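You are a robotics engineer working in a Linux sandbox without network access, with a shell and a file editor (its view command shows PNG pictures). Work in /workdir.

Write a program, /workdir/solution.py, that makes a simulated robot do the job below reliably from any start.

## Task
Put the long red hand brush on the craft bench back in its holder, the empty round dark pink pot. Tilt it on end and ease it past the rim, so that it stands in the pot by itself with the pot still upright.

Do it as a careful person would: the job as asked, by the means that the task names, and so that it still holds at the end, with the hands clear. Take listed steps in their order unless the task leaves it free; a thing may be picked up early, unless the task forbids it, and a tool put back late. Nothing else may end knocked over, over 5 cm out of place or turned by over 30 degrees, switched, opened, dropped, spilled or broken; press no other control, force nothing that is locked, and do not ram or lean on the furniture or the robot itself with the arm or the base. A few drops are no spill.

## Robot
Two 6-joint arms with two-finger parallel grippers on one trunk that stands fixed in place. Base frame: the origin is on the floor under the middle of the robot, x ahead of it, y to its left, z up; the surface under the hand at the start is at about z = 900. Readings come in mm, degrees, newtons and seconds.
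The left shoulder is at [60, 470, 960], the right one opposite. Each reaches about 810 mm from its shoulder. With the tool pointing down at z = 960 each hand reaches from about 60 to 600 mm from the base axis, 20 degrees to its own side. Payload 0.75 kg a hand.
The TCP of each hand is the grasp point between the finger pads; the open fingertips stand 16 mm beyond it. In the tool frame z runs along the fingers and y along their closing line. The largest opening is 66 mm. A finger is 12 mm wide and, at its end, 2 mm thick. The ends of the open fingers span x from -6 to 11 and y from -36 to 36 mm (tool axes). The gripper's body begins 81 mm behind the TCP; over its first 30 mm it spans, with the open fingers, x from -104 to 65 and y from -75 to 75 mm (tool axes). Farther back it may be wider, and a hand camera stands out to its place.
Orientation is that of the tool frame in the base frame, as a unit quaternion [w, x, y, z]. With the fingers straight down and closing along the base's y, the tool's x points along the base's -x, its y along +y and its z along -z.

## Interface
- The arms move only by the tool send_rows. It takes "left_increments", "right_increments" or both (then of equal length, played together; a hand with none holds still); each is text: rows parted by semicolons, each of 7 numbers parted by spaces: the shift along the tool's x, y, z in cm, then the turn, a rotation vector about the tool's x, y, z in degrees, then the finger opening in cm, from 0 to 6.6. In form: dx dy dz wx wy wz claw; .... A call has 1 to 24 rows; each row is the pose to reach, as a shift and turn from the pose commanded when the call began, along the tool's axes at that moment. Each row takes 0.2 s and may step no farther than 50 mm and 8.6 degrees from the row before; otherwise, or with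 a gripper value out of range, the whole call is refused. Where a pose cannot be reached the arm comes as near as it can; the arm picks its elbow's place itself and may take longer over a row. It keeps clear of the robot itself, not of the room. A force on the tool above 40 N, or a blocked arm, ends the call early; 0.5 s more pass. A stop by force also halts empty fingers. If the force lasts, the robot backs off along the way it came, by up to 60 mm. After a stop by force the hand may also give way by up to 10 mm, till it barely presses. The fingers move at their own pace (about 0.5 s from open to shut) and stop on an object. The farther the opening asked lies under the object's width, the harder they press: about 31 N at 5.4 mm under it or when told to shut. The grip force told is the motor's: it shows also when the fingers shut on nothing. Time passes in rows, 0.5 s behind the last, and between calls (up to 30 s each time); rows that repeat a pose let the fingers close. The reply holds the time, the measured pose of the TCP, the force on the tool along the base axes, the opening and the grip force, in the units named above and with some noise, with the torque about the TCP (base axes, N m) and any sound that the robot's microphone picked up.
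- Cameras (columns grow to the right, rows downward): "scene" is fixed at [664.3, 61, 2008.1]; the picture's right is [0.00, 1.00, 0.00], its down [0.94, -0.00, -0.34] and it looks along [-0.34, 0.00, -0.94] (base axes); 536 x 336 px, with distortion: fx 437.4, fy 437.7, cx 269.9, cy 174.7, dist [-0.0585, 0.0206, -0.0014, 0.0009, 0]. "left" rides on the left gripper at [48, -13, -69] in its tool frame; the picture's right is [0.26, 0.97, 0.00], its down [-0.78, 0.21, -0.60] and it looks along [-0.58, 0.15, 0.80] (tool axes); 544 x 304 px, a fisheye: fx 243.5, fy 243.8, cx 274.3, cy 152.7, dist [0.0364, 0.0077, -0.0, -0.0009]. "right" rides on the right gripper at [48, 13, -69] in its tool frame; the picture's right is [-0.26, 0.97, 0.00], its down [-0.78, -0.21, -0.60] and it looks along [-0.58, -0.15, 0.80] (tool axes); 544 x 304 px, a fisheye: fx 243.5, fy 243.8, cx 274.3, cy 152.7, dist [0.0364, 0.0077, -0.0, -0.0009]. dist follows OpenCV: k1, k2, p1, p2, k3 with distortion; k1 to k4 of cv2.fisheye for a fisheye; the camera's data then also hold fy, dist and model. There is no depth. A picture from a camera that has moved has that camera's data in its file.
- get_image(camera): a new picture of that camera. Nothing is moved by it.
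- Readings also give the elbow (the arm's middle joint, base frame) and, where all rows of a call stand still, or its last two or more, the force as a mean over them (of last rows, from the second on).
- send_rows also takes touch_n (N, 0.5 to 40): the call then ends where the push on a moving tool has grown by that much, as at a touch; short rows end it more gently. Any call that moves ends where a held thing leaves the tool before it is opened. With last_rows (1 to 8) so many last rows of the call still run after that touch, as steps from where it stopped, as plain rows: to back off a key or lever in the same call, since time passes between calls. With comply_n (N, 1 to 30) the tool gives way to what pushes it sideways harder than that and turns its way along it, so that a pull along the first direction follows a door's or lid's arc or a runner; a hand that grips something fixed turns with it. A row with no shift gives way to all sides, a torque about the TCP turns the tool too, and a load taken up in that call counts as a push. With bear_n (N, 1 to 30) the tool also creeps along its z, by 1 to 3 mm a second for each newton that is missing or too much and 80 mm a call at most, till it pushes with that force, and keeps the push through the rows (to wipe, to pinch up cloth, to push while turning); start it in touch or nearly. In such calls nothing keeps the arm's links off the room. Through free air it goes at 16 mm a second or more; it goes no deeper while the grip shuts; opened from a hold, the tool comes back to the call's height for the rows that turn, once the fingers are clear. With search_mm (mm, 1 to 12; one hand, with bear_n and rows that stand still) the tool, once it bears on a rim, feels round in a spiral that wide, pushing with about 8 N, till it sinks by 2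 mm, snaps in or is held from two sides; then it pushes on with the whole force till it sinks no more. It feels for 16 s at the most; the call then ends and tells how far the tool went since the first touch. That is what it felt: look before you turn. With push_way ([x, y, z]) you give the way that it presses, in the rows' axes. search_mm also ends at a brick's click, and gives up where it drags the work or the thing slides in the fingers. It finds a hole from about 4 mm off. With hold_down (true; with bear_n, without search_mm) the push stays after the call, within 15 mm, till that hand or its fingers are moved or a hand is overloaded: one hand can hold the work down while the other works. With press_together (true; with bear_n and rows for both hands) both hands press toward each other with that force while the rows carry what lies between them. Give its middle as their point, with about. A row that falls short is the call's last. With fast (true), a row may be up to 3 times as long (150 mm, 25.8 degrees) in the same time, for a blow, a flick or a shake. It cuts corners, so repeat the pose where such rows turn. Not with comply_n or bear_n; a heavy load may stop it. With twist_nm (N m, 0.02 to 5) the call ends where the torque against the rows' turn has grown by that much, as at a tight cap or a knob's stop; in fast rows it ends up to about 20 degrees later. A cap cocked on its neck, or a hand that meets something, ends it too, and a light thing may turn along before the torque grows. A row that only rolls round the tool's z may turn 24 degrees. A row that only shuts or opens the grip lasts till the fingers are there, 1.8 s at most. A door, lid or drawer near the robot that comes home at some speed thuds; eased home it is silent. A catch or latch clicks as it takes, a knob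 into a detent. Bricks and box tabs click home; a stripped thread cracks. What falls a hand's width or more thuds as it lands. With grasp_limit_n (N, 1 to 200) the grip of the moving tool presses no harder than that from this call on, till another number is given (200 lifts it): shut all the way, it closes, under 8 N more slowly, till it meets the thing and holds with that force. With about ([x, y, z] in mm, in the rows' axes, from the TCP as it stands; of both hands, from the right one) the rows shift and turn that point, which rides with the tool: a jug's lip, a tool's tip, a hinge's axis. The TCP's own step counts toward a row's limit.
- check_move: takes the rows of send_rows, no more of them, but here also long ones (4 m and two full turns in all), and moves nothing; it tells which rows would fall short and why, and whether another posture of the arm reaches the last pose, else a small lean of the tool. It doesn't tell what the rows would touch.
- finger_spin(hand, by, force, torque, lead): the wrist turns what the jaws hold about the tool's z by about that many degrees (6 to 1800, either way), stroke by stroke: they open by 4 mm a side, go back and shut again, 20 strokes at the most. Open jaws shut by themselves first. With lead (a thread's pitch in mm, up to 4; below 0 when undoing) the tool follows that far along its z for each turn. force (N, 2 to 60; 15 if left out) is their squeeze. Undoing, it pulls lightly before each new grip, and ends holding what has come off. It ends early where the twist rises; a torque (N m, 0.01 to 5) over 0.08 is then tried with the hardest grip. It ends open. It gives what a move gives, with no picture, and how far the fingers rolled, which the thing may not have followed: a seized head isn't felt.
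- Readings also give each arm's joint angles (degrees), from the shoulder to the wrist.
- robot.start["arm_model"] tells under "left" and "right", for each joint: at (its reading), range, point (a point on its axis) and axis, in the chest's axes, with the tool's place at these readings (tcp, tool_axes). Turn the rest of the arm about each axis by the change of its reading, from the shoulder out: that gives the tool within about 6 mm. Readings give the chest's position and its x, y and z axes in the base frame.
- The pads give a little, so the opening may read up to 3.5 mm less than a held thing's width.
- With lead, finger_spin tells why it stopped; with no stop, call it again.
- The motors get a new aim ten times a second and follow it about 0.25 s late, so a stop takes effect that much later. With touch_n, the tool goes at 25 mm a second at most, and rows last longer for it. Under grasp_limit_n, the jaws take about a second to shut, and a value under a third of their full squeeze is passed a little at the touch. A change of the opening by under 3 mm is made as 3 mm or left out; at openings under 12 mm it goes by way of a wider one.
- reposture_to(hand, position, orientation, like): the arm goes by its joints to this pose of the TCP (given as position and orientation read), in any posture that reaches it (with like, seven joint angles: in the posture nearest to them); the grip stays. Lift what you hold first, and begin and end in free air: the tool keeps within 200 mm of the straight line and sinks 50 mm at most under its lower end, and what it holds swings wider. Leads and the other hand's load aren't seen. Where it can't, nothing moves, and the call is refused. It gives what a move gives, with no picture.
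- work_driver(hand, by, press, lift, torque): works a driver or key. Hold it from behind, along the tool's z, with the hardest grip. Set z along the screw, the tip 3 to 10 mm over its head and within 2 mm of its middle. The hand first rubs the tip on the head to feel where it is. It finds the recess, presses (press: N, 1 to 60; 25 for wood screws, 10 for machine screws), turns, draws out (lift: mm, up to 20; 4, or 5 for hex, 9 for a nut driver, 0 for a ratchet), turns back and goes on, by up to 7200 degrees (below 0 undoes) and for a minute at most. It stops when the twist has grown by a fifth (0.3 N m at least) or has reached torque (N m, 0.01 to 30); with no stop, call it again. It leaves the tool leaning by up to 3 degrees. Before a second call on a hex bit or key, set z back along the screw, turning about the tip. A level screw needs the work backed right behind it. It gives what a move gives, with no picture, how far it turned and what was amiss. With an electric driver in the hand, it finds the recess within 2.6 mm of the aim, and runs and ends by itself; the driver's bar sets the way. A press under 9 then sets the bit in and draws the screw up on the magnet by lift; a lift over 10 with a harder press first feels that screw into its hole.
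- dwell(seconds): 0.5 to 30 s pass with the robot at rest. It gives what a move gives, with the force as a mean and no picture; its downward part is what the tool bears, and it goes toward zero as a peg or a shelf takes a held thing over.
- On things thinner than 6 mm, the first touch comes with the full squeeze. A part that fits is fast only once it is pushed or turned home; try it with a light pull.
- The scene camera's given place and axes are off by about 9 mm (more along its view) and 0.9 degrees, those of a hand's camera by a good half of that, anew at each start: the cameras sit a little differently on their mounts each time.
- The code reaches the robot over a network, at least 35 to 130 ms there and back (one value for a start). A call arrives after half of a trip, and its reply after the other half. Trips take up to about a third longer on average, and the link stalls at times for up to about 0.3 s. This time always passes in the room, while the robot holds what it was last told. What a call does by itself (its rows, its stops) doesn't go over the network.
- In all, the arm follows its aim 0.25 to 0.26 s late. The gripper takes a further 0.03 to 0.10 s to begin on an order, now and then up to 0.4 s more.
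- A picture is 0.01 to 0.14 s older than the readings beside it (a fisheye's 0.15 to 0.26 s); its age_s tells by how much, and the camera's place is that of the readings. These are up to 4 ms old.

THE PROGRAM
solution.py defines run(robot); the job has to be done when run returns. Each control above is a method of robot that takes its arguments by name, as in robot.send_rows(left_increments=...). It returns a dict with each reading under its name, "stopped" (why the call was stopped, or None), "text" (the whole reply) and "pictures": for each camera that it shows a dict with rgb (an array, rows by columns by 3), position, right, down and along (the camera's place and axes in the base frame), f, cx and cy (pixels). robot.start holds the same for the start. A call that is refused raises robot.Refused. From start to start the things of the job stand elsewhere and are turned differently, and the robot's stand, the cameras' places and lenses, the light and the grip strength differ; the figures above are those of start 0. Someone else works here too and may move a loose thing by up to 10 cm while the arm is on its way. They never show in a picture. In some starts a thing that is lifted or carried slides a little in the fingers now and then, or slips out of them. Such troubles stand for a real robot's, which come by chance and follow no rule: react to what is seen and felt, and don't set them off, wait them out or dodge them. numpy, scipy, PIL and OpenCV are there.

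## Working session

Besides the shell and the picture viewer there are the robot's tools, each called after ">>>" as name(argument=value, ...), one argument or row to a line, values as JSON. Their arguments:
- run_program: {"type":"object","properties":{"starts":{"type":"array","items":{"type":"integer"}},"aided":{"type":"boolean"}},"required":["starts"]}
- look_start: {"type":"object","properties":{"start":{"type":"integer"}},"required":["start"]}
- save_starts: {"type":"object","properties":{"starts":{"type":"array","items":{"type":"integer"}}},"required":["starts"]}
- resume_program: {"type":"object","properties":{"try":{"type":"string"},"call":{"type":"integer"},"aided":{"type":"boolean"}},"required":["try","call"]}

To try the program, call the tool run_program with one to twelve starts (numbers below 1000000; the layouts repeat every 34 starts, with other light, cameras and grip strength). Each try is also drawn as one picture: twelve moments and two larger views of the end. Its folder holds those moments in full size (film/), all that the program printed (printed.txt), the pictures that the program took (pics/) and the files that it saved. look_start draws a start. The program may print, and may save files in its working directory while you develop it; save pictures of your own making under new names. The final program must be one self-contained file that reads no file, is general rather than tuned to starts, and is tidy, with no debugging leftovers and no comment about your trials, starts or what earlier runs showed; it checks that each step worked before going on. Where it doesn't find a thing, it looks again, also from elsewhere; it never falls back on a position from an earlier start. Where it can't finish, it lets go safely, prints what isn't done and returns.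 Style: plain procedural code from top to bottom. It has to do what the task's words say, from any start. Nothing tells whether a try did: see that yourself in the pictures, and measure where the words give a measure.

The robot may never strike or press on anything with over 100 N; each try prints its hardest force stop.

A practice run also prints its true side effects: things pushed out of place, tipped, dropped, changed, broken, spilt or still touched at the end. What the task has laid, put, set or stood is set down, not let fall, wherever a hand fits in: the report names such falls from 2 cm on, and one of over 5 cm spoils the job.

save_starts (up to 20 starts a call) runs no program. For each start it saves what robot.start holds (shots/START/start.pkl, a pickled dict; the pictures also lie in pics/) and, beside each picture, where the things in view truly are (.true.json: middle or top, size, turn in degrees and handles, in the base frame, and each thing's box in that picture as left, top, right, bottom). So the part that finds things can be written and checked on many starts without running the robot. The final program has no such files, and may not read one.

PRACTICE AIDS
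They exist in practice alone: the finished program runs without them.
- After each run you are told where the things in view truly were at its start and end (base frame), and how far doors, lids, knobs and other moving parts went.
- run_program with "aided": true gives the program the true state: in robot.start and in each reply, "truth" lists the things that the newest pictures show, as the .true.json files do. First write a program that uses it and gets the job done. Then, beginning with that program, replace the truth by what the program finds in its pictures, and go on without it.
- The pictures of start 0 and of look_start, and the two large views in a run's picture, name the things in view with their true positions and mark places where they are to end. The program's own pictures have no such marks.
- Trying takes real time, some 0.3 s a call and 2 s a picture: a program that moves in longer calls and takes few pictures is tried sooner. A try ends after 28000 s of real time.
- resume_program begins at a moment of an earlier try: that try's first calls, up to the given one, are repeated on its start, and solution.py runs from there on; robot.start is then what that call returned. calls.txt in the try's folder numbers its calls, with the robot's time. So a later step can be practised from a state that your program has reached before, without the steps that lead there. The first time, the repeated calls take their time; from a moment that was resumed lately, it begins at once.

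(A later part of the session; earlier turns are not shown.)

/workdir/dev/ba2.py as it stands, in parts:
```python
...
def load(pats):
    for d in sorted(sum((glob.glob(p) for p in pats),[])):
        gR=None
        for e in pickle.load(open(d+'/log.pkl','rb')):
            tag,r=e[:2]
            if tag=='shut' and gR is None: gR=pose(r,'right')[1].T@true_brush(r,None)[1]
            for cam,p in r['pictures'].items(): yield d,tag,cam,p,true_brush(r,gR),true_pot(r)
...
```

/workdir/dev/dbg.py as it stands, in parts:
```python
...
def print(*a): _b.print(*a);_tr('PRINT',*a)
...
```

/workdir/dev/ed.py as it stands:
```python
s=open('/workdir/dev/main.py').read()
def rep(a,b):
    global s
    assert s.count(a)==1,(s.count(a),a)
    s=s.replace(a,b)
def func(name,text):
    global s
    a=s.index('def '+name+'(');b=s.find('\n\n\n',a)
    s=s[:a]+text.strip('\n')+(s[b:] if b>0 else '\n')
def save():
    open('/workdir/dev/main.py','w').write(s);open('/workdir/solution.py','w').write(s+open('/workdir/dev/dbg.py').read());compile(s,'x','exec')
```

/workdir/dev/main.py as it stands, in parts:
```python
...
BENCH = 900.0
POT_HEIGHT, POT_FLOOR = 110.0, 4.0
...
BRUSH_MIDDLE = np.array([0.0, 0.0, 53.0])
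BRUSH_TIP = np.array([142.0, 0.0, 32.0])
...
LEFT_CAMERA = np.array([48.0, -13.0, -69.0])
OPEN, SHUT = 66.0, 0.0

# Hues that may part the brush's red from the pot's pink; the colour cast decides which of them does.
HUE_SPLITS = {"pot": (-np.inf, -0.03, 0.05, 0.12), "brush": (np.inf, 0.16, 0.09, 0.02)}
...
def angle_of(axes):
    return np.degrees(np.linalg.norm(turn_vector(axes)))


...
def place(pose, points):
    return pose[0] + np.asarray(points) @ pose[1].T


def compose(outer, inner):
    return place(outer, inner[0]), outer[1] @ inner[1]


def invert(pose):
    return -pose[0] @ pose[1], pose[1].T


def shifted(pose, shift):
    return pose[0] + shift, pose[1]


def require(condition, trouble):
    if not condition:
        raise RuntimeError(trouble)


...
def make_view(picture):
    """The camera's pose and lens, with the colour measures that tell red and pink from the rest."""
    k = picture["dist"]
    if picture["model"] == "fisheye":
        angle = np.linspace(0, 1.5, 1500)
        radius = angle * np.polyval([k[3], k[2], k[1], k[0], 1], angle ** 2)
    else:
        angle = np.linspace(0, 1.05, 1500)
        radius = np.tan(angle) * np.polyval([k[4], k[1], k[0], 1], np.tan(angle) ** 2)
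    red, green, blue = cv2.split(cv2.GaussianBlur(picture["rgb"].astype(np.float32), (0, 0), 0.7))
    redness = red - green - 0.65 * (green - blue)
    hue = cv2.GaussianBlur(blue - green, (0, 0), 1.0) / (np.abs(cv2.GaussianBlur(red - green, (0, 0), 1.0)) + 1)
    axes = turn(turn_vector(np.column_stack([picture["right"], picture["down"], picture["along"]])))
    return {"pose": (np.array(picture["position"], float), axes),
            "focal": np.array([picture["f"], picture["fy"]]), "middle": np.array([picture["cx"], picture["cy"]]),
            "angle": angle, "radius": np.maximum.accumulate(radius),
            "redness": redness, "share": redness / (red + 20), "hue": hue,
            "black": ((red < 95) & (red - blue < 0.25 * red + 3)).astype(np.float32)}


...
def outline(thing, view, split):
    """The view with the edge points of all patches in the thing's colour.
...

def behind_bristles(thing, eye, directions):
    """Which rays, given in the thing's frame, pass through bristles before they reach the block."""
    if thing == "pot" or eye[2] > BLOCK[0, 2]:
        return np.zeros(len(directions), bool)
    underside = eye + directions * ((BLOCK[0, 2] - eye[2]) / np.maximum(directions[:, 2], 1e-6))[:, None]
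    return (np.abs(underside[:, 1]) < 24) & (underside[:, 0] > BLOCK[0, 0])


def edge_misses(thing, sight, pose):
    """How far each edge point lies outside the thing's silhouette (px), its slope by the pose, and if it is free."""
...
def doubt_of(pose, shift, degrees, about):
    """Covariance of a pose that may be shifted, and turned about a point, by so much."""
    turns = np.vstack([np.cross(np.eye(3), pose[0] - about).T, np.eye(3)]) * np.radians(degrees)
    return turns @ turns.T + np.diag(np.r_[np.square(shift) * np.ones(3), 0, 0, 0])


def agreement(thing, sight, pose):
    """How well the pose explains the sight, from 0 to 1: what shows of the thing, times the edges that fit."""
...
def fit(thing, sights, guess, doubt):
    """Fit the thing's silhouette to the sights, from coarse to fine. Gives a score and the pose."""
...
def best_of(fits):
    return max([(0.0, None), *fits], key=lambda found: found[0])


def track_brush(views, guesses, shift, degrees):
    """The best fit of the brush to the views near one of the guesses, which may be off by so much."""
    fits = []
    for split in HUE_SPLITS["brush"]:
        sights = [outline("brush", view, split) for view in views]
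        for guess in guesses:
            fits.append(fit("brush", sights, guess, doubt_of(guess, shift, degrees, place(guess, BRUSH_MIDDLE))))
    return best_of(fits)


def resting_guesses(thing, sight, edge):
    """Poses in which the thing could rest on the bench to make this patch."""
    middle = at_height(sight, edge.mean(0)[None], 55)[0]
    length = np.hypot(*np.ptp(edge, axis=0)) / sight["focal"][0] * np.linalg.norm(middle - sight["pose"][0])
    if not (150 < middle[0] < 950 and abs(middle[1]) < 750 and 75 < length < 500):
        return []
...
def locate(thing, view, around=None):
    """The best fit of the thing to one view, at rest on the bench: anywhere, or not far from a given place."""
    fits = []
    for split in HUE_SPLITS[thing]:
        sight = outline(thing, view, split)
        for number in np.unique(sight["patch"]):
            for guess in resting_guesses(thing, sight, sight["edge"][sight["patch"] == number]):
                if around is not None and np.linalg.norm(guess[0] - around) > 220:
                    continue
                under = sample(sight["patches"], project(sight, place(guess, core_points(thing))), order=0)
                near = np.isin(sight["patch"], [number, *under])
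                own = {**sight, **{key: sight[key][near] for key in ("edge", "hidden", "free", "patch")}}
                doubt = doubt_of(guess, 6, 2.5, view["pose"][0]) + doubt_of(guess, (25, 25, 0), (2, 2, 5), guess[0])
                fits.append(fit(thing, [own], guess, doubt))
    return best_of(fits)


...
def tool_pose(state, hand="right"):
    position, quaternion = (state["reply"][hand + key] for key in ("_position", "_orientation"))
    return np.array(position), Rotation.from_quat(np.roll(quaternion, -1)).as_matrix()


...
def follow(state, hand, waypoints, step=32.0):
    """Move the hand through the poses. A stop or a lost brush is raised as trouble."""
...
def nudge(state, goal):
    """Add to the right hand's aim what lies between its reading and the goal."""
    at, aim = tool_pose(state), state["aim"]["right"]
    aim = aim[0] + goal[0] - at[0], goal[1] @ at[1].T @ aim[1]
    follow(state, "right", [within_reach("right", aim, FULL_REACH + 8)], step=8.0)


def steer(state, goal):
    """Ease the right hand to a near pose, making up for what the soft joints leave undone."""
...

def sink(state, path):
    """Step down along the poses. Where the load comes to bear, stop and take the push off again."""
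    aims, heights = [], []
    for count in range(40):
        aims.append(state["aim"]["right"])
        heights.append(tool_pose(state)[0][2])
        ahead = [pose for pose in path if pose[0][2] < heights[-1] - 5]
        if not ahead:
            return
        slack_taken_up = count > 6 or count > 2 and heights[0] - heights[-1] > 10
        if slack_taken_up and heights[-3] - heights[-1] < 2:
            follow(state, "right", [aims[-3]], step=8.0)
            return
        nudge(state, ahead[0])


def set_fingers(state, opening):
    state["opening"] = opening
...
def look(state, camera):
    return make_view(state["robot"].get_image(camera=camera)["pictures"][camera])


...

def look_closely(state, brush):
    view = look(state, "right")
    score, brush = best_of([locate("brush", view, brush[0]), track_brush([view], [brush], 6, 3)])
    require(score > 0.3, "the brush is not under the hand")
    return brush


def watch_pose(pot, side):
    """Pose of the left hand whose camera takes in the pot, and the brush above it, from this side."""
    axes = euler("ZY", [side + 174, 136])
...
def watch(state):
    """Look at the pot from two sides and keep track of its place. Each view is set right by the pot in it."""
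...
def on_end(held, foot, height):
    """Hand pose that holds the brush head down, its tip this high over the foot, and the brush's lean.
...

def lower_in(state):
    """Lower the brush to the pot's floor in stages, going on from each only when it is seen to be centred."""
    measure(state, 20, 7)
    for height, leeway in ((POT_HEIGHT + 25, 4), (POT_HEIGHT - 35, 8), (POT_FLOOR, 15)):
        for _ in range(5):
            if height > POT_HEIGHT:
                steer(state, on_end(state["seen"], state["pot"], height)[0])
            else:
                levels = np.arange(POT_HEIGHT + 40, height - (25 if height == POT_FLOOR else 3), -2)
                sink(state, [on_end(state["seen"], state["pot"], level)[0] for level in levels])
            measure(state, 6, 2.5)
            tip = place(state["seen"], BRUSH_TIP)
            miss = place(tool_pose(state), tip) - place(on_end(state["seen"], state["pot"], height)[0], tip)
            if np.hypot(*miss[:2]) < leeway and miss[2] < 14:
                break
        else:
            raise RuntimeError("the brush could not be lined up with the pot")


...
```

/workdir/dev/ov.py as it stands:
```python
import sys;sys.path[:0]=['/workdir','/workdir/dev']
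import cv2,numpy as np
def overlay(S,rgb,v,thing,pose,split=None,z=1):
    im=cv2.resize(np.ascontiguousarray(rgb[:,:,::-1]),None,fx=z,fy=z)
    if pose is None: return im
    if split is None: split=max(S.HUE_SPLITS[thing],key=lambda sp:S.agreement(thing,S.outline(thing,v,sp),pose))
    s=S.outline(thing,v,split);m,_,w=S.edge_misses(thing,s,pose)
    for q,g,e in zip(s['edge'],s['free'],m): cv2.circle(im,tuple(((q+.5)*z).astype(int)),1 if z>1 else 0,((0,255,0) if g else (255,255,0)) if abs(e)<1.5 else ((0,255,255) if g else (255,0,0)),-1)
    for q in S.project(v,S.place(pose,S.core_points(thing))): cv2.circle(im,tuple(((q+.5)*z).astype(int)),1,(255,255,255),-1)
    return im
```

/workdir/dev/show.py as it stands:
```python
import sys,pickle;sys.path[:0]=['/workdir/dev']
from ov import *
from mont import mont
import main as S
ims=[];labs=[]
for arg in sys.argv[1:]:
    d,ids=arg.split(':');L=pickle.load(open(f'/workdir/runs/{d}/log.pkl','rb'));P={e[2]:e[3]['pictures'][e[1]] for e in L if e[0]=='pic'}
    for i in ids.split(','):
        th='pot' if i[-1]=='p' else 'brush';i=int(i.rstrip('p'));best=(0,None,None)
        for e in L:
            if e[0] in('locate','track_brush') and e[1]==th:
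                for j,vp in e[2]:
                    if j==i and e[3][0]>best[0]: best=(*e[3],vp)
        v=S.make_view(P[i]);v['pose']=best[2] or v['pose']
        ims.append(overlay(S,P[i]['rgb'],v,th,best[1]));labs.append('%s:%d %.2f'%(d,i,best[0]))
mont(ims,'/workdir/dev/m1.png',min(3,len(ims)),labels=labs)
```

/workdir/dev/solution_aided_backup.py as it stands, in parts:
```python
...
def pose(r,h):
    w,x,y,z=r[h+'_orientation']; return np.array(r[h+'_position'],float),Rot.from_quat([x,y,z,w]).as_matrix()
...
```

View /workdir/dev/m2.png

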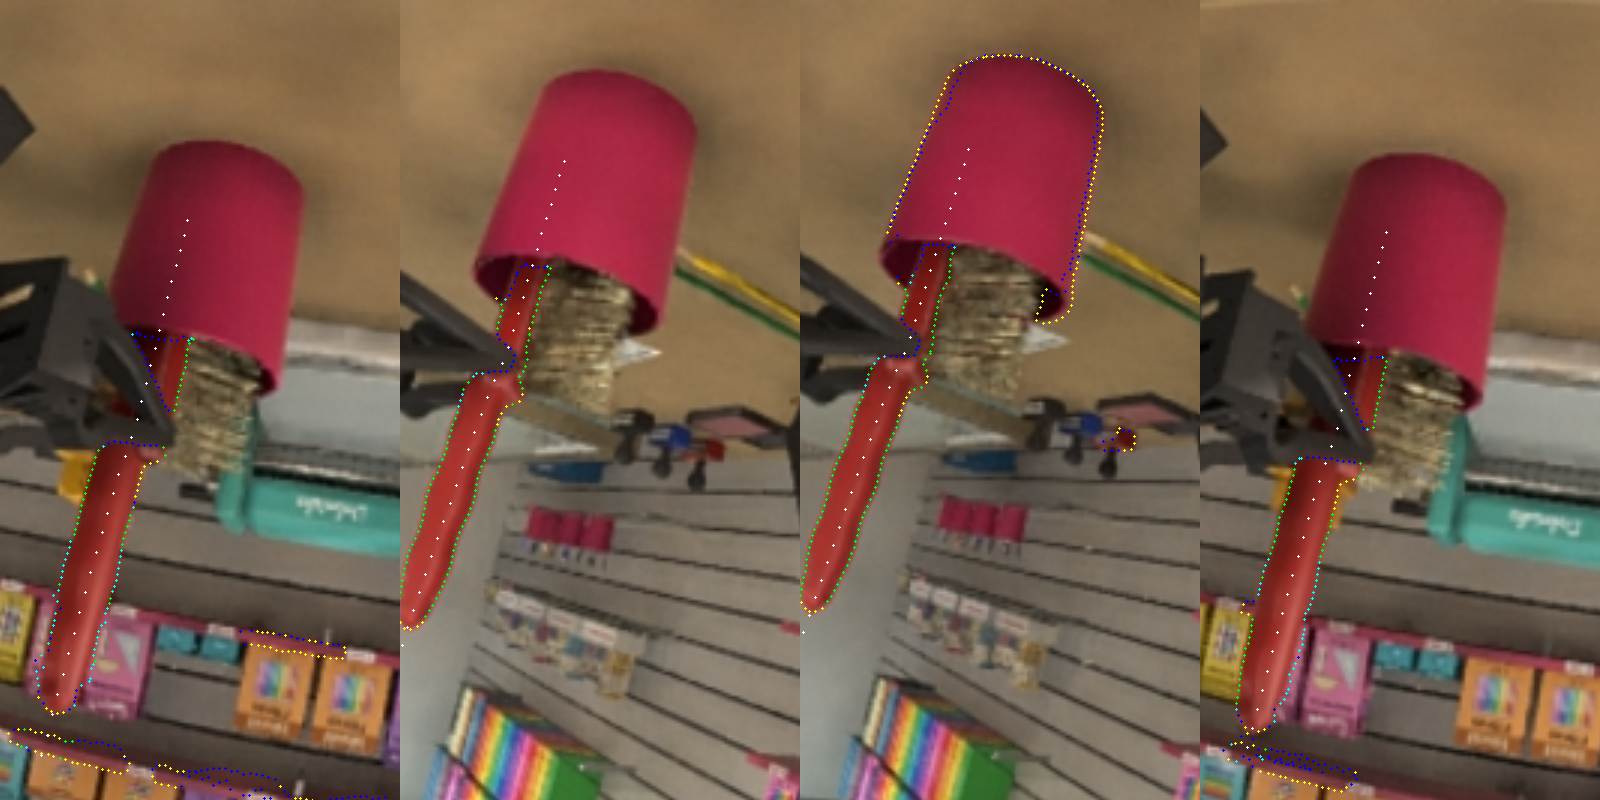

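View /workdir/dev/m1.png

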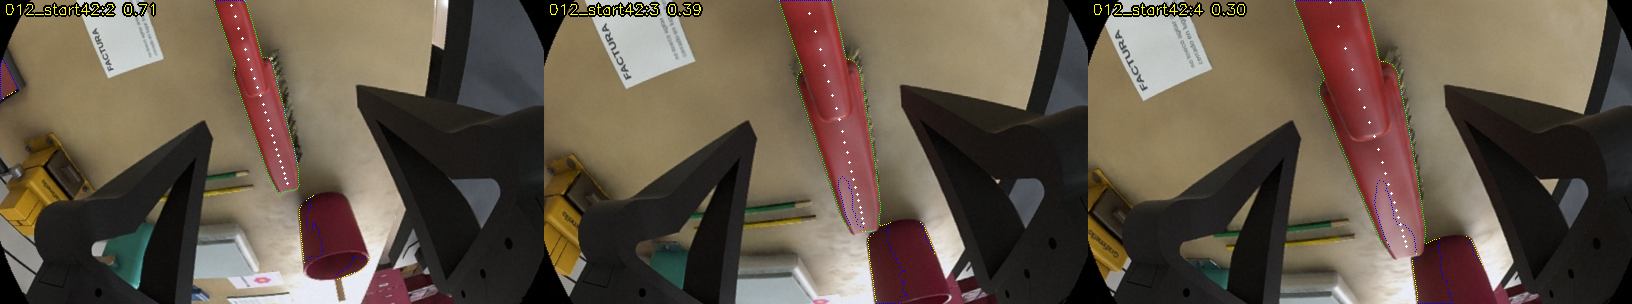

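```bash
cd /workdir && cat > /tmp/e.py <<'EOF'
import sys;sys.path.insert(0,'dev')
from ed import *
func('sink','''
def sink(state, path):
    """Step down along the poses. Tells whether the load came to bear on the way; the push is then taken off again."""
    aims, heights = [], []
    for count in range(40):
        aims.append(state["aim"]["right"])
        heights.append(tool_pose(state)[0][2])
        ahead = [pose for pose in path if pose[0][2] < heights[-1] - 5]
        if not ahead:
            break
        slack_taken_up = count > 7 or count > 2 and heights[0] - heights[-1] > 10
        if slack_taken_up and heights[-3] - heights[-1] < 2:
            follow(state, "right", [aims[np.argmax(np.less(heights, heights[-1] + 2))]], step=8.0)
            return True
        nudge(state, ahead[0])
    return False
''')
func('measure','''
def measure(state, shift=6, degrees=2.5):
    """Measure the held brush against the pot, as a pose from the hand's pose as read. Gives its tip's place."""
    views = watch(state)
    expected = compose(tool_pose(state), state["seen"])
    score, brush = track_brush(views, [expected], shift, degrees)
    if score < (0.45 if place(expected, BRUSH_TIP)[2] > BENCH + POT_HEIGHT else 0.28):
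        guesses = [shifted(expected, offset) for offset in itertools.product((-20, 20), repeat=3)]
        score, brush = best_of([(score, brush), track_brush(views, guesses, 20, 10)])
    require(score > 0.2, "the brush is not seen at the pot")
    state["seen"] = compose(invert(tool_pose(state)), brush)
    return place(brush, BRUSH_TIP)
''')
func('lower_in','''
def way_in(state, end):
    return [on_end(state["seen"], state["pot"], height)[0] for height in np.arange(POT_HEIGHT + 40, end, -2)]


def ease_past_rim(state):
    """Centre the tip just over the pot, and go down past the rim only once it is seen to be centred."""
    measure(state, 20, 7)
    for _ in range(7):
        steer(state, on_end(state["seen"], state["pot"], POT_HEIGHT + 25)[0])
        tip = measure(state)
        wanted = compose(on_end(state["seen"], state["pot"], POT_HEIGHT + 25)[0], state["seen"])
        straight = angle_of(wanted[1].T @ compose(tool_pose(state), state["seen"])[1]) < 6
        if straight and np.hypot(*(tip - state["pot"])[:2]) < 4.5 and not sink(state, way_in(state, POT_HEIGHT - 38)):
            return
    raise RuntimeError("the brush could not be eased past the rim")


def seat(state):
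    """Lower the brush till it is felt to bear, and see that it is the pot's floor that it bears on."""
    measure(state)
    for _ in range(3):
        bears = sink(state, way_in(state, -30))
        tip = measure(state) - state["pot"]
        if bears and np.hypot(*tip[:2]) < 25 and tip[2] < 40:
            return
    raise RuntimeError("the brush did not get down to the pot's floor")
''')
rep("    lower_in(state)\n","    ease_past_rim(state)\n    seat(state)\n")
rep("cv2.GaussianBlur(blue - green, (0, 0), 1.0)","cv2.GaussianBlur(blue - KG * green, (0, 0), 1.0)")
rep("OPEN, SHUT = 66.0, 0.0\n","OPEN, SHUT = 66.0, 0.0\nKG=1\n")
save()
EOF
python3 /tmp/e.py; cat > dev/ev6.py <<'EOF'
import os;os.environ['OMP_NUM_THREADS']=os.environ['OPENBLAS_NUM_THREADS']='1'
from acc import *
import main as M
D=[]
for d in sorted(glob.glob('/workdir/runs/'+sys.argv[1])):
    P={};n={}
    for e in pickle.load(open(d+'/log.pkl','rb')):
        if e[0]=='enter': st=e[1]
        if e[0]=='pic': P[e[2]]=e[3]['pictures'][e[1]];cam=e[1]
        if e[0]=='track_brush': k=st
        elif e[0]=='locate' and e[3][0]>0.55 and (e[1]=='pot' or cam=='scene'): k=e[1]+cam
        else: continue
        n[k]=n.get(k,0)+1
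        if n[k]<=(4 if k!='potleft' else 16) and (k!='potleft' or n[k]%4==0): D.append((k,d[14:],e,[P[i] for i,_ in e[2]]))
for cfg in sys.argv[2:]:
    exec(cfg,M.__dict__);o={}
    for k,d,e,ps in D:
        V=[{**make_view(p),'pose':vp} for p,(_,vp) in zip(ps,e[2])]
        sc=track_brush(V,e[4][0][:1],*e[4][1:])[0] if e[0]=='track_brush' else locate(e[1],V[0],e[3][1][0])[0]
        o.setdefault(k,[]).append((round(float(sc),2),d[1:3]+'_'+d[9:]+':%d'%e[2][0][0]))
    print(cfg)
    for k,v in o.items(): print('  ',k,len(v),np.mean([x[0] for x in v]).round(3),*['%.2f %s'%x for x in sorted(v)[:4]])
EOF
cd dev; time (python3 ev6.py '01[012]_*' KG=1 'KG=1.2;HUE_SPLITS={"pot":(-np.inf,-0.09,-0.01,0.06),"brush":(np.inf,0.1,0.03,-0.04)}' >/tmp/a & python3 ev6.py '01[012]_*' 'KG=1.1;HUE_SPLITS={"pot":(-np.inf,-0.06,0.02,0.09),"brush":(np.inf,0.13,0.06,-0.01)}' 'KG=1.35;HUE_SPLITS={"pot":(-np.inf,-0.13,-0.05,0.03),"brush":(np.inf,0.07,0,-0.08)}' > /tmp/b; wait); cat /tmp/a /tmp/b
```

```text
KG=1
   potscene 55 0.829 0.75 10_3:8 0.76 10_3:0 0.76 11_3:0 0.77 10_23:4
   brushscene 58 0.893 0.61 12_42:13 0.61 12_42:6 0.68 10_33:13 0.70 10_3:9
   pick_up 101 0.584 0.00 10_16:9 0.06 10_15:2 0.30 12_42:4 0.33 11_23:4
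   check_hold 41 0.266 0.11 11_16:11 0.12 11_16:23 0.13 11_11:5 0.16 10_11:21
   measure 100 0.521 0.29 12_51:12 0.31 11_8:12 0.32 12_49:12 0.33 12_45:12
   potleft 84 0.817 0.57 12_49:12 0.62 11_33:19 0.65 12_43:12 0.67 12_41:11
   stands_in_pot 7 0.444 0.41 10_26:22 0.43 10_15:16 0.44 10_10:16 0.44 10_13:18
   check_standing 17 0.428 0.19 11_33:20 0.33 12_40:83 0.38 12_41:14 0.40 11_11:14
KG=1.2;HUE_SPLITS={"pot":(-np.inf,-0.09,-0.01,0.06),"brush":(np.inf,0.1,0.03,-0.04)}
   potscene 55 0.829 0.75 10_3:8 0.76 10_3:0 0.76 11_3:0 0.77 10_23:4
   brushscene 58 0.893 0.61 12_42:13 0.61 12_42:6 0.68 10_33:13 0.70 10_3:9
   pick_up 101 0.584 0.00 10_16:9 0.06 10_15:2 0.32 12_42:4 0.33 11_23:4
   check_hold 41 0.238 0.09 12_48:5 0.11 11_16:23 0.12 11_16:11 0.13 10_16:17
   measure 100 0.436 0.13 11_33:16 0.14 12_40:10 0.17 12_44:12 0.17 12_45:12
   potleft 84 0.813 0.58 12_49:12 0.64 12_43:12 0.65 11_33:19 0.67 12_41:11
   stands_in_pot 7 0.384 0.34 10_15:16 0.36 10_26:22 0.37 10_3:26 0.39 10_13:18
   check_standing 17 0.339 0.16 11_33:20 0.18 12_42:56 0.19 11_3:14 0.23 11_23:14
KG=1.1;HUE_SPLITS={"pot":(-np.inf,-0.06,0.02,0.09),"brush":(np.inf,0.13,0.06,-0.01)}
   potscene 55 0.829 0.75 10_3:8 0.76 10_3:0 0.76 11_3:0 0.77 10_23:4
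   brushscene 58 0.893 0.61 12_42:13 0.61 12_42:6 0.68 10_33:13 0.70 10_3:9
   pick_up 101 0.584 0.00 10_16:9 0.06 10_15:2 0.32 12_42:4 0.33 11_23:4
   check_hold 41 0.247 0.12 11_16:11 0.12 11_16:23 0.13 10_16:17 0.13 11_11:5
   measure 100 0.471 0.13 11_33:16 0.16 12_40:10 0.17 12_44:12 0.28 12_51:12
   potleft 84 0.817 0.55 12_49:12 0.64 11_33:19 0.64 12_43:12 0.66 12_41:11
   stands_in_pot 7 0.42 0.37 10_26:22 0.39 10_13:18 0.43 10_15:16 0.43 10_3:26
   check_standing 17 0.378 0.16 11_33:20 0.20 11_3:14 0.20 12_44:16 0.23 12_42:56
KG=1.35;HUE_SPLITS={"pot":(-np.inf,-0.13,-0.05,0.03),"brush":(np.inf,0.07,0,-0.08)}
   potscene 55 0.829 0.75 10_3:8 0.76 10_3:0 0.76 11_3:0 0.77 10_23:4
   brushscene 58 0.893 0.61 12_42:13 0.61 12_42:6 0.68 10_33:13 0.70 10_3:9
   pick_up 101 0.583 0.00 10_16:9 0.06 10_15:2 0.32 12_42:4 0.33 11_23:4
   check_hold 41 0.229 0.10 12_48:5 0.11 11_16:23 0.12 10_16:17 0.12 11_16:11
   measure 100 0.407 0.10 11_33:16 0.12 12_40:10 0.12 12_51:12 0.13 12_45:12
   potleft 84 0.797 0.49 12_41:11 0.56 12_49:12 0.63 11_33:19 0.64 12_42:53
   stands_in_pot 7 0.319 0.28 10_13:18 0.29 10_9:16 0.30 10_5:16 0.32 10_15:16
   check_standing 17 0.298 0.13 12_44:16 0.18 12_42:56 0.25 11_33:20 0.26 11_11:14
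real	6m31.533s
user	12m16.723s
sys	0m2.350s
```

```bash
cd /workdir && cat > /tmp/e.py <<'EOF'
import sys;sys.path.insert(0,'dev')
from ed import *
rep("blue - KG * green","blue - green")
rep("KG=1\n","")
func('track_brush','''
def track_brush(views, guesses, shift, degrees):
    """The best fit of the brush to the views near one of the guesses, which may be off by so much.

    Only the edges near the fit are scored, since red things behind the brush may merge with it.
    """
    fits = []
    for split in HUE_SPLITS["brush"]:
        sights = [outline("brush", view, split) for view in views]
        for guess in guesses:
            score, pose = fit("brush", sights, guess, doubt_of(guess, shift, degrees, place(guess, BRUSH_MIDDLE)))
            near = [only(sight, edge_misses("brush", sight, pose)[0] < 12) for sight in sights]
            fits.append(((score + np.mean([agreement("brush", sight, pose) for sight in near])) / 2, pose))
    return best_of(fits)
''')
rep('''def behind_bristles(''','''def only(sight, chosen):
    """The sight with only the chosen edge points."""
    return {**sight, **{key: sight[key][chosen] for key in ("edge", "hidden", "free", "patch")}}


def behind_bristles(''')
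rep('''                near = np.isin(sight["patch"], [number, *under])
                own = {**sight, **{key: sight[key][near] for key in ("edge", "hidden", "free", "patch")}}
''','''                own = only(sight, np.isin(sight["patch"], [number, *under]))
''')
rep("    Only the edges near the fit are scored, since red things behind the brush may merge with it.","    Edges far from the fit weigh less in its score, since red things behind the brush may merge with it.")
save()
EOF
python3 /tmp/e.py; cd dev; python3 ev6.py '01[012]_*' KG=1 | tail -6; cd ..; python3 dev/show.py 011_start33:20,21 012_start49:12p 011_start11:5 011_start16:11 011_start3:5
```

```text
   pick_up 101 0.591 0.00 10_16:9 0.09 10_15:2 0.33 11_23:4 0.34 12_42:4
   check_hold 41 0.279 0.12 11_16:11 0.12 11_16:23 0.15 11_11:5 0.17 10_11:21
   measure 100 0.529 0.31 11_8:12 0.31 12_51:12 0.32 12_49:12 0.33 12_45:12
   potleft 84 0.817 0.57 12_49:12 0.62 11_33:19 0.65 12_43:12 0.67 12_41:11
   stands_in_pot 7 0.446 0.41 10_26:22 0.44 10_10:16 0.44 10_13:18 0.44 10_15:16
   check_standing 17 0.433 0.21 11_33:20 0.37 12_40:83 0.38 12_41:14 0.40 11_11:14
```

View /workdir/dev/m1.png

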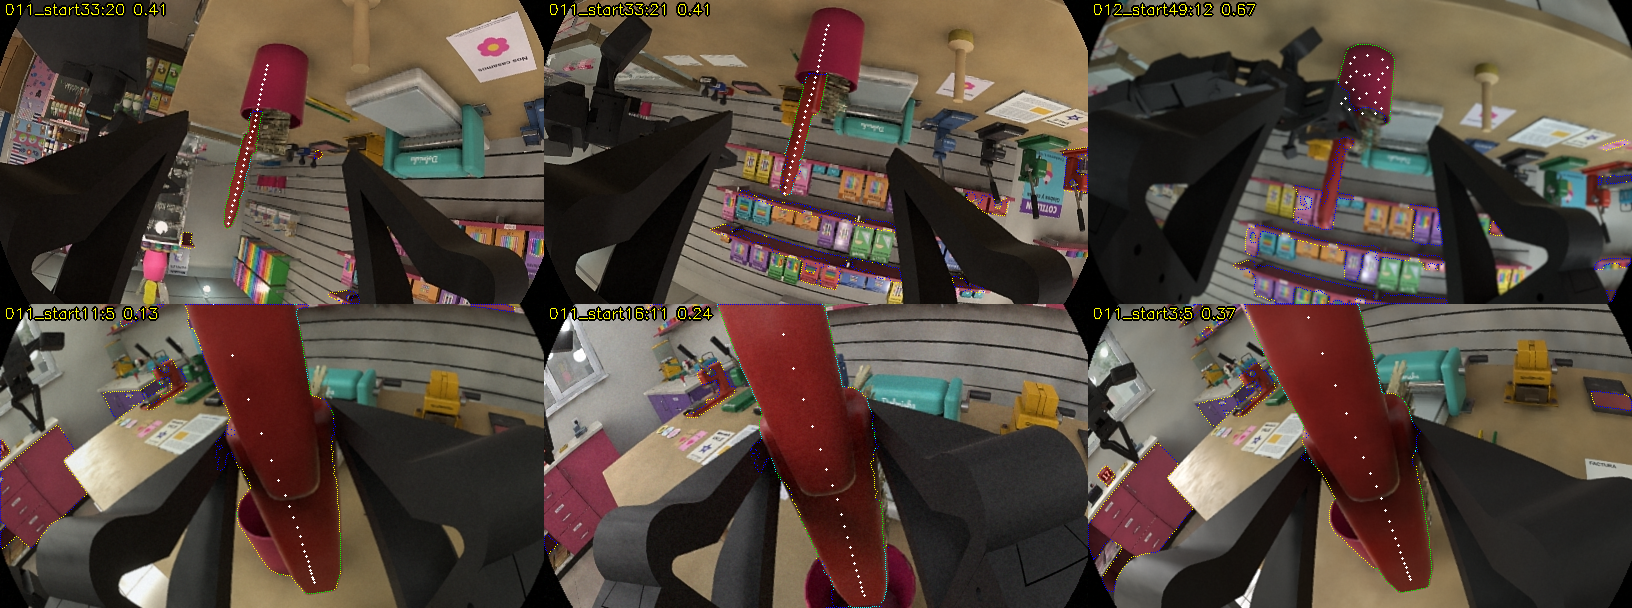

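```bash
cd /workdir && cat > /tmp/e.py <<'EOF'
import sys;sys.path.insert(0,'dev')
from ed import *
func('track_brush','''
def track_brush(views, guesses, shift, degrees):
    """The best fit of the brush to the views near one of the guesses, which may be off by so much."""
    fits = []
    for split in HUE_SPLITS["brush"]:
        sights = [outline("brush", view, split) for view in views]
        for guess in guesses:
            fits.append(fit("brush", sights, guess, doubt_of(guess, shift, degrees, place(guess, BRUSH_MIDDLE))))
    return best_of(fits)
''')
save()
EOF
python3 /tmp/e.py; cd dev; cat > /tmp/t.py <<'EOF'
import os;os.environ['OMP_NUM_THREADS']=os.environ['OPENBLAS_NUM_THREADS']='1'
from acc import *
H=[]
for d in sorted(glob.glob('/workdir/runs/01[012]_*')):
    P={}
    for e in pickle.load(open(d+'/log.pkl','rb')):
        if e[0]=='enter': st=e[1];n=0
        if e[0]=='pic': P[e[2]]=e[3]['pictures'][e[1]]
        if e[0]=='locate': L=e[3][0]
        if e[0]=='track_brush' and st=='pick_up':
            n+=1
            if L-e[3][0]>0.1: print(d[14:],e[2][0][0],n,round(L,2),round(e[3][0],2),end=' | ')
        if e[0]=='track_brush' and st=='check_hold' and '010' not in d: H.append(({**make_view(P[e[2][0][0]]),'pose':e[2][0][1]},e[4][0]))
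print()
for pr in [((10,2,5),(1.5,8,1.5)),((10,5,5),(2,8,2)),((10,6,6),(4,8,3))]:
    s=np.sort([track_brush([v],g,*pr)[0] for v,g in H]);print(pr,s.mean().round(3),s[:10].round(2))
EOF
PYTHONPATH=. python3 /tmp/t.py
```

```text
Traceback (most recent call last):
  File "/tmp/t.py", line 2, in <module>
    from acc import *
  File "/workdir/dev/acc.py", line 2, in <module>
    from main import *
  File "/workdir/dev/main.py", line 12, in <module>
    import cv2
ModuleNotFoundError: No module named 'cv2'
```

```bash
cd /workdir/dev; cp /tmp/t.py t1.py; python3 t1.py
```

```text
010_start13 2 1 0.58 0.46 | 010_start15 2 1 0.77 0.06 | 010_start16 9 1 0.69 0.0 | 010_start16 14 1 0.74 0.0 | 010_start16 21 1 0.73 0.0 | 010_start23 2 1 0.81 0.61 | 010_start23 6 1 0.76 0.59 | 010_start23 13 1 0.84 0.59 | 010_start23 20 1 0.84 0.58 | 010_start23 24 1 0.78 0.6 | 011_start23 2 1 0.8 0.61 | 012_start42 16 1 0.74 0.62 | 012_start49 2 1 0.76 0.58 | 
((10, 2, 5), (1.5, 8, 1.5)) 0.293 [0.1  0.13 0.13 0.16 0.16 0.18 0.19 0.22 0.24 0.24]
((10, 5, 5), (2, 8, 2)) 0.297 [0.14 0.14 0.16 0.16 0.16 0.18 0.2  0.22 0.22 0.24]
((10, 6, 6), (4, 8, 3)) 0.301 [0.14 0.17 0.18 0.18 0.18 0.2  0.22 0.22 0.22 0.24]
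```

```bash
cd /workdir && cat > /tmp/e.py <<'EOF'
import sys;sys.path.insert(0,'dev')
from ed import *
func('look_closely','''
def look_closely(state, brush):
    """The brush as the right hand's camera sees it: near its last place, unless another place fits clearly better."""
    view = look(state, "right")
    score, elsewhere = locate("brush", view, brush[0])
    score, brush = best_of([(score - 0.1, elsewhere), track_brush([view], [brush], 6, 3)])
    require(score > 0.22, "the brush is not under the hand")
    return brush
''')
rep("(10, 2, 5), (1.5, 8, 1.5)","(10, 4, 5), (2, 8, 2)")
save()
EOF
python3 /tmp/e.py
```

```text
(no output)
```

>>> run_program(
  starts=[52,53,54,55,56,57,58,59,60,61,62,63],
)

```text
start 52: the program ran to its end; ended at 138 s after 86 calls; force stops 0; side effects: none; picture: runs/013_start52/film.png
truly, at the start (base frame, mm): hand brush middle [359.0, -105.0, 939.0], turned -77.0 degrees; pen pot middle [400.0, 100.0, 955.0], turned -180.0 degrees; paint dauber middle [380.0, 300.0, 955.0], turned 180.0 degrees; wedding card middle [585.0, 380.0, 900.0], turned -89.0 degrees; parcel label middle [600.0, -430.0, 900.0], turned -90.0 degrees; lecture notes middle [610.0, 575.0, 903.0], turned -90.0 degrees; box of staples middle [405.0, -710.0, 831.0], turned -89.0 degrees; invoice card middle [600.0, -260.0, 900.0], turned -90.0 degrees
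truly, at the end (base frame, mm): hand brush middle [395.0, 96.0, 1046.0], turned -149.0 degrees; pen pot middle [400.0, 100.0, 955.0], turned -180.0 degrees; paint dauber middle [380.0, 300.0, 955.0], turned 180.0 degrees; wedding card middle [585.0, 380.0, 900.0], turned -89.0 degrees; blunt yellow pencil middle [593.0, 12.0, 903.0], turned -90.0 degrees; blunt green pencil middle [593.0, -18.0, 903.0], turned -90.0 degrees; lecture notes middle [610.0, 575.0, 903.0], turned -90.0 degrees
truly, parts that move: stamp drawer slides from 0 (shut) to 396 (open) mm: 0 at the start, 0 to 0 on the way, 0 at the end; embossing mill bed slides from 0 (shut) to 220 (open) mm: 0 at the start, 0 to 0 on the way, 0 at the end; embossing mill crank turns from 0 (shut) to 720 (open) degrees: 0 at the start, 0 to 0 on the way, 0 at the end
Done: the brush stands in the pot.

start 53: the program ran to its end; ended at 149 s after 104 calls; force stops 0; side effects: none; picture: runs/013_start53/film.png
truly, at the start (base frame, mm): hand brush middle [443.0, -328.0, 939.0], turned 56.0 degrees; pen pot middle [450.0, 100.0, 955.0], turned 180.0 degrees; paint dauber middle [430.0, 300.0, 955.0], turned 180.0 degrees
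truly, at the end (base frame, mm): hand brush middle [445.0, 96.0, 1046.0], turned -147.0 degrees; pen pot middle [450.0, 100.0, 955.0], turned -180.0 degrees; paint dauber middle [430.0, 300.0, 955.0], turned 180.0 degrees; blunt yellow pencil middle [643.0, 12.0, 903.0], turned -90.0 degrees; blunt green pencil middle [642.0, -18.0, 903.0], turned -90.0 degrees; wedding card middle [635.0, 380.0, 900.0], turned -89.0 degrees
truly, parts that move: stamp drawer slides from 0 (shut) to 396 (open) mm: 0 at the start, 0 to 0 on the way, 0 at the end; embossing mill bed slides from 0 (shut) to 220 (open) mm: 0 at the start, 0 to 0 on the way, 0 at the end; embossing mill crank turns from 0 (shut) to 720 (open) degrees: 0 at the start, 0 to 0 on the way, 0 at the end
Done: the brush stands in the pot.

start 54: the program ran to its end; ended at 156 s after 108 calls; force stops 0; side effects: none; picture: runs/013_start54/film.png
truly, at the start (base frame, mm): hand brush middle [356.0, -166.0, 939.0], turned 95.0 degrees; pen pot middle [450.0, 100.0, 955.0], turned -180.0 degrees; paint dauber middle [430.0, 300.0, 955.0], turned 180.0 degrees; wedding card middle [635.0, 380.0, 900.0], turned -89.0 degrees; box of staples middle [455.0, -710.0, 831.0], turned -89.0 degrees; parcel label middle [650.0, -430.0, 900.0], turned -90.0 degrees
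truly, at the end (base frame, mm): hand brush middle [445.0, 95.0, 1046.0], turned -154.0 degrees; pen pot middle [450.0, 100.0, 955.0], turned -180.0 degrees; paint dauber middle [430.0, 300.0, 955.0], turned 180.0 degrees; blunt yellow pencil middle [643.0, 12.0, 903.0], turned -90.0 degrees; blunt green pencil middle [643.0, -18.0, 903.0], turned -90.0 degrees; wedding card middle [635.0, 380.0, 900.0], turned -89.0 degrees
truly, parts that move: stamp drawer slides from 0 (shut) to 396 (open) mm: 0 at the start, 0 to 0 on the way, 0 at the end; embossing mill bed slides from 0 (shut) to 220 (open) mm: 0 at the start, 0 to 0 on the way, 0 at the end; embossing mill crank turns from 0 (shut) to 720 (open) degrees: 0 at the start, 0 to 0 on the way, 0 at the end
Done: the brush stands in the pot.

start 55: the program ran to its end; ended at 128 s after 82 calls; force stops 0; side effects: none; picture: runs/013_start55/film.png
truly, at the start (base frame, mm): hand brush middle [329.0, -359.0, 939.0], turned 78.0 degrees; pen pot middle [400.0, 50.0, 955.0], turned 180.0 degrees; paint dauber middle [380.0, 250.0, 955.0], turned 180.0 degrees; invoice card middle [600.0, -310.0, 900.0], turned -90.0 degrees; lecture notes middle [610.0, 525.0, 903.0], turned -90.0 degrees; wedding card middle [585.0, 330.0, 900.0], turned -89.0 degrees
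truly, at the end (base frame, mm): hand brush middle [393.0, 50.0, 1046.0], turned -141.0 degrees; pen pot middle [400.0, 50.0, 955.0], turned 180.0 degrees; paint dauber middle [380.0, 250.0, 955.0], turned 180.0 degrees; lecture notes middle [610.0, 525.0, 903.0], turned -90.0 degrees; blunt yellow pencil middle [592.0, -38.0, 903.0], turned -90.0 degrees; wedding card middle [585.0, 330.0, 900.0], turned -89.0 degrees; blunt green pencil middle [592.0, -68.0, 903.0], turned -90.0 degrees
truly, parts that move: stamp drawer slides from 0 (shut) to 396 (open) mm: 0 at the start, 0 to 0 on the way, 0 at the end; embossing mill bed slides from 0 (shut) to 220 (open) mm: 0 at the start, 0 to 0 on the way, 0 at the end; embossing mill crank turns from 0 (shut) to 720 (open) degrees: 0 at the start, 0 to 0 on the way, 0 at the end
Done: the brush stands in the pot.

start 56: the program ran to its end; ended at 138 s after 85 calls; force stops 0; side effects: none; picture: runs/013_start56/film.png
truly, at the start (base frame, mm): hand brush middle [441.0, -272.0, 939.0], turned -165.0 degrees; pen pot middle [450.0, 100.0, 955.0], turned -180.0 degrees; paint dauber middle [430.0, 300.0, 955.0], turned 180.0 degrees
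truly, at the end (base frame, mm): hand brush middle [442.0, 97.0, 1046.0], turned -144.0 degrees; pen pot middle [450.0, 100.0, 955.0], turned -180.0 degrees; paint dauber middle [430.0, 300.0, 955.0], turned 180.0 degrees; blunt yellow pencil middle [643.0, 12.0, 903.0], turned -90.0 degrees; blunt green pencil middle [643.0, -18.0, 903.0], turned -90.0 degrees; wedding card middle [635.0, 380.0, 900.0], turned -89.0 degrees
truly, parts that move: stamp drawer slides from 0 (shut) to 396 (open) mm: 0 at the start, 0 to 0 on the way, 0 at the end; embossing mill bed slides from 0 (shut) to 220 (open) mm: 0 at the start, 0 to 0 on the way, 0 at the end; embossing mill crank turns from 0 (shut) to 720 (open) degrees: 0 at the start, 0 to 0 on the way, 0 at the end
Done: the brush stands in the pot.

start 57: the program ran to its end; ended at 133 s after 88 calls; force stops 0; side effects: none; picture: runs/013_start57/film.png
truly, at the start (base frame, mm): hand brush middle [494.0, -166.0, 939.0], turned 83.0 degrees; pen pot middle [450.0, 50.0, 955.0], turned 180.0 degrees; paint dauber middle [430.0, 250.0, 955.0], turned 180.0 degrees
truly, at the end (base frame, mm): hand brush middle [445.0, 45.0, 1046.0], turned -161.0 degrees; pen pot middle [450.0, 50.0, 955.0], turned -180.0 degrees; paint dauber middle [430.0, 250.0, 955.0], turned 180.0 degrees; blunt yellow pencil middle [642.0, -38.0, 903.0], turned -90.0 degrees; blunt green pencil middle [642.0, -68.0, 903.0], turned -90.0 degrees
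truly, parts that move: stamp drawer slides from 0 (shut) to 396 (open) mm: 0 at the start, 0 to 0 on the way, 0 at the end; embossing mill bed slides from 0 (shut) to 220 (open) mm: 0 at the start, 0 to 0 on the way, 0 at the end; shavings tray slides from 0 (shut) to 70 (open) mm: 0 at the start, 0 to 0 on the way, 0 at the end; embossing mill crank turns from 0 (shut) to 720 (open) degrees: 0 at the start, 0 to 0 on the way, 0 at the end; sharpener crank turns from 0 (shut) to 360 (open) degrees: 0 at the start, 0 to 0 on the way, 0 at the end
Done: the brush stands in the pot.

start 58: the program ran to its end; ended at 139 s after 87 calls; force stops 0; side effects: none; picture: runs/013_start58/film.png
truly, at the start (base frame, mm): hand brush middle [405.0, -181.0, 939.0], turned 156.0 degrees; pen pot middle [400.0, 100.0, 955.0], turned -180.0 degrees; paint dauber middle [380.0, 300.0, 955.0], turned 180.0 degrees; wedding card middle [585.0, 380.0, 900.0], turned -89.0 degrees; invoice card middle [600.0, -260.0, 900.0], turned -90.0 degrees; lecture notes middle [610.0, 575.0, 903.0], turned -90.0 degrees; blunt green pencil middle [593.0, -18.0, 903.0], turned -90.0 degrees
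truly, at the end (base frame, mm): hand brush middle [391.0, 96.0, 1046.0], turned -135.0 degrees; pen pot middle [400.0, 100.0, 955.0], turned -180.0 degrees; paint dauber middle [380.0, 300.0, 955.0], turned 180.0 degrees; wedding card middle [585.0, 380.0, 900.0], turned -89.0 degrees; blunt yellow pencil middle [593.0, 12.0, 903.0], turned -90.0 degrees; blunt green pencil middle [593.0, -18.0, 903.0], turned -90.0 degrees; lecture notes middle [610.0, 575.0, 903.0], turned -90.0 degrees
truly, parts that move: stamp drawer slides from 0 (shut) to 396 (open) mm: 0 at the start, 0 to 0 on the way, 0 at the end; shavings tray slides from 0 (shut) to 70 (open) mm: 0 at the start, 0 to 0 on the way, 0 at the end; embossing mill bed slides from 0 (shut) to 220 (open) mm: 0 at the start, 0 to 0 on the way, 0 at the end; embossing mill crank turns from 0 (shut) to 720 (open) degrees: 0 at the start, 0 to 0 on the way, 0 at the end
Done: the brush stands in the pot.

start 59: the program ran to its end; ended at 158 s after 106 calls; force stops 0; side effects: none; picture: runs/013_start59/film.png
truly, at the start (base frame, mm): hand brush middle [412.0, -179.0, 939.0], turned 14.0 degrees; pen pot middle [450.0, 50.0, 955.0], turned 180.0 degrees; paint dauber middle [430.0, 250.0, 955.0], turned 180.0 degrees
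truly, at the end (base frame, mm): hand brush middle [441.0, 49.0, 1046.0], turned -146.0 degrees; pen pot middle [450.0, 50.0, 955.0], turned 180.0 degrees; paint dauber middle [430.0, 250.0, 955.0], turned 180.0 degrees; blunt yellow pencil middle [642.0, -38.0, 903.0], turned -90.0 degrees; blunt green pencil middle [642.0, -68.0, 903.0], turned -90.0 degrees
truly, parts that move: stamp drawer slides from 0 (shut) to 396 (open) mm: 0 at the start, 0 to 0 on the way, 0 at the end; embossing mill bed slides from 0 (shut) to 220 (open) mm: 0 at the start, 0 to 0 on the way, 0 at the end; embossing mill crank turns from 0 (shut) to 720 (open) degrees: 0 at the start, 0 to 0 on the way, 0 at the end
Done: the brush stands in the pot.

start 60: the program ran to its end; ended at 201 s after 128 calls; force stops 0; side effects: none; picture: runs/013_start60/film.png
truly, at the start (base frame, mm): hand brush middle [421.0, -75.0, 939.0], turned 114.0 degrees; pen pot middle [450.0, 150.0, 955.0], turned -180.0 degrees; paint dauber middle [430.0, 350.0, 955.0], turned 180.0 degrees; box of staples middle [455.0, -660.0, 831.0], turned -89.0 degrees; box of staples middle [455.0, -660.0, 789.0], turned -91.0 degrees; parcel label middle [650.0, -380.0, 900.0], turned -90.0 degrees
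truly, at the end (base frame, mm): hand brush middle [442.0, 148.0, 1046.0], turned -132.0 degrees; pen pot middle [450.0, 150.0, 955.0], turned -180.0 degrees; paint dauber middle [430.0, 350.0, 955.0], turned 180.0 degrees; blunt yellow pencil middle [643.0, 62.0, 903.0], turned -90.0 degrees; blunt green pencil middle [643.0, 32.0, 903.0], turned -90.0 degrees; wedding card middle [635.0, 430.0, 900.0], turned -89.0 degrees
truly, parts that move: stamp drawer slides from 0 (shut) to 396 (open) mm: 0 at the start, 0 to 0 on the way, 0 at the end; embossing mill bed slides from 0 (shut) to 220 (open) mm: 0 at the start, 0 to 0 on the way, 0 at the end; shavings tray slides from 0 (shut) to 70 (open) mm: 0 at the start, 0 to 0 on the way, 0 at the end; embossing mill crank turns from 0 (shut) to 720 (open) degrees: 0 at the start, 0 to 0 on the way, 0 at the end
Done: the brush stands in the pot.

start 61: the program ran to its end; ended at 143 s after 91 calls; force stops 0; side effects: none; picture: runs/013_start61/film.png
truly, at the start (base frame, mm): hand brush middle [392.0, -156.0, 939.0], turned 91.0 degrees; pen pot middle [450.0, 100.0, 955.0], turned -180.0 degrees; paint dauber middle [430.0, 300.0, 955.0], turned 180.0 degrees; wedding card middle [635.0, 380.0, 900.0], turned -89.0 degrees; box of staples middle [455.0, -710.0, 831.0], turned -89.0 degrees; parcel label middle [650.0, -430.0, 900.0], turned -90.0 degrees
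truly, at the end (base frame, mm): hand brush middle [444.0, 98.0, 1046.0], turned -146.0 degrees; pen pot middle [450.0, 100.0, 955.0], turned -180.0 degrees; paint dauber middle [430.0, 300.0, 955.0], turned 180.0 degrees; blunt yellow pencil middle [643.0, 12.0, 903.0], turned -90.0 degrees; blunt green pencil middle [643.0, -18.0, 903.0], turned -90.0 degrees; wedding card middle [635.0, 380.0, 900.0], turned -89.0 degrees
truly, parts that move: stamp drawer slides from 0 (shut) to 396 (open) mm: 0 at the start, 0 to 0 on the way, 0 at the end; embossing mill bed slides from 0 (shut) to 220 (open) mm: 0 at the start, 0 to 0 on the way, 0 at the end; embossing mill crank turns from 0 (shut) to 720 (open) degrees: 0 at the start, 0 to 0 on the way, 0 at the end
Done: the brush stands in the pot.

start 62: the program ran to its end; ended at 139 s after 84 calls; force stops 0; side effects: none; picture: runs/013_start62/film.png
truly, at the start (base frame, mm): hand brush middle [404.0, -167.0, 939.0], turned -99.0 degrees; pen pot middle [450.0, 50.0, 955.0], turned 180.0 degrees; paint dauber middle [430.0, 250.0, 955.0], turned 180.0 degrees
truly, at the end (base frame, mm): hand brush middle [445.0, 43.0, 1046.0], turned 179.0 degrees; pen pot middle [450.0, 50.0, 955.0], turned -180.0 degrees; paint dauber middle [430.0, 250.0, 955.0], turned 180.0 degrees; blunt yellow pencil middle [642.0, -38.0, 903.0], turned -90.0 degrees; blunt green pencil middle [642.0, -68.0, 903.0], turned -90.0 degrees
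truly, parts that move: stamp drawer slides from 0 (shut) to 396 (open) mm: 0 at the start, 0 to 0 on the way, 0 at the end; embossing mill bed slides from 0 (shut) to 220 (open) mm: 0 at the start, 0 to 0 on the way, 0 at the end; embossing mill crank turns from 0 (shut) to 720 (open) degrees: 0 at the start, 0 to 0 on the way, 0 at the end
Done: the brush stands in the pot.

start 63: the program ran to its end; ended at 136 s after 87 calls; force stops 0; side effects: none; picture: runs/013_start63/film.png
truly, at the start (base frame, mm): hand brush middle [495.0, -238.0, 939.0], turned 115.0 degrees; pen pot middle [450.0, 50.0, 955.0], turned 180.0 degrees; paint dauber middle [430.0, 250.0, 955.0], turned 180.0 degrees
truly, at the end (base frame, mm): hand brush middle [442.0, 49.0, 1046.0], turned -121.0 degrees; pen pot middle [450.0, 50.0, 955.0], turned -180.0 degrees; paint dauber middle [430.0, 250.0, 955.0], turned 180.0 degrees; blunt yellow pencil middle [642.0, -38.0, 903.0], turned -90.0 degrees; blunt green pencil middle [642.0, -68.0, 903.0], turned -90.0 degrees
truly, parts that move: stamp drawer slides from 0 (shut) to 396 (open) mm: 0 at the start, 0 to 0 on the way, 0 at the end; shavings tray slides from 0 (shut) to 70 (open) mm: 0 at the start, 0 to 0 on the way, 0 at the end; sharpener crank turns from 0 (shut) to 360 (open) degrees: 0 at the start, 0 to 0 on the way, 0 at the end; embossing mill crank turns from 0 (shut) to 720 (open) degrees: 0 at the start, 0 to 0 on the way, 0 at the end; embossing mill bed slides from 0 (shut) to 220 (open) mm: 0 at the start, 0 to 0 on the way, 0 at the end
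Done: the brush stands in the pot.
```

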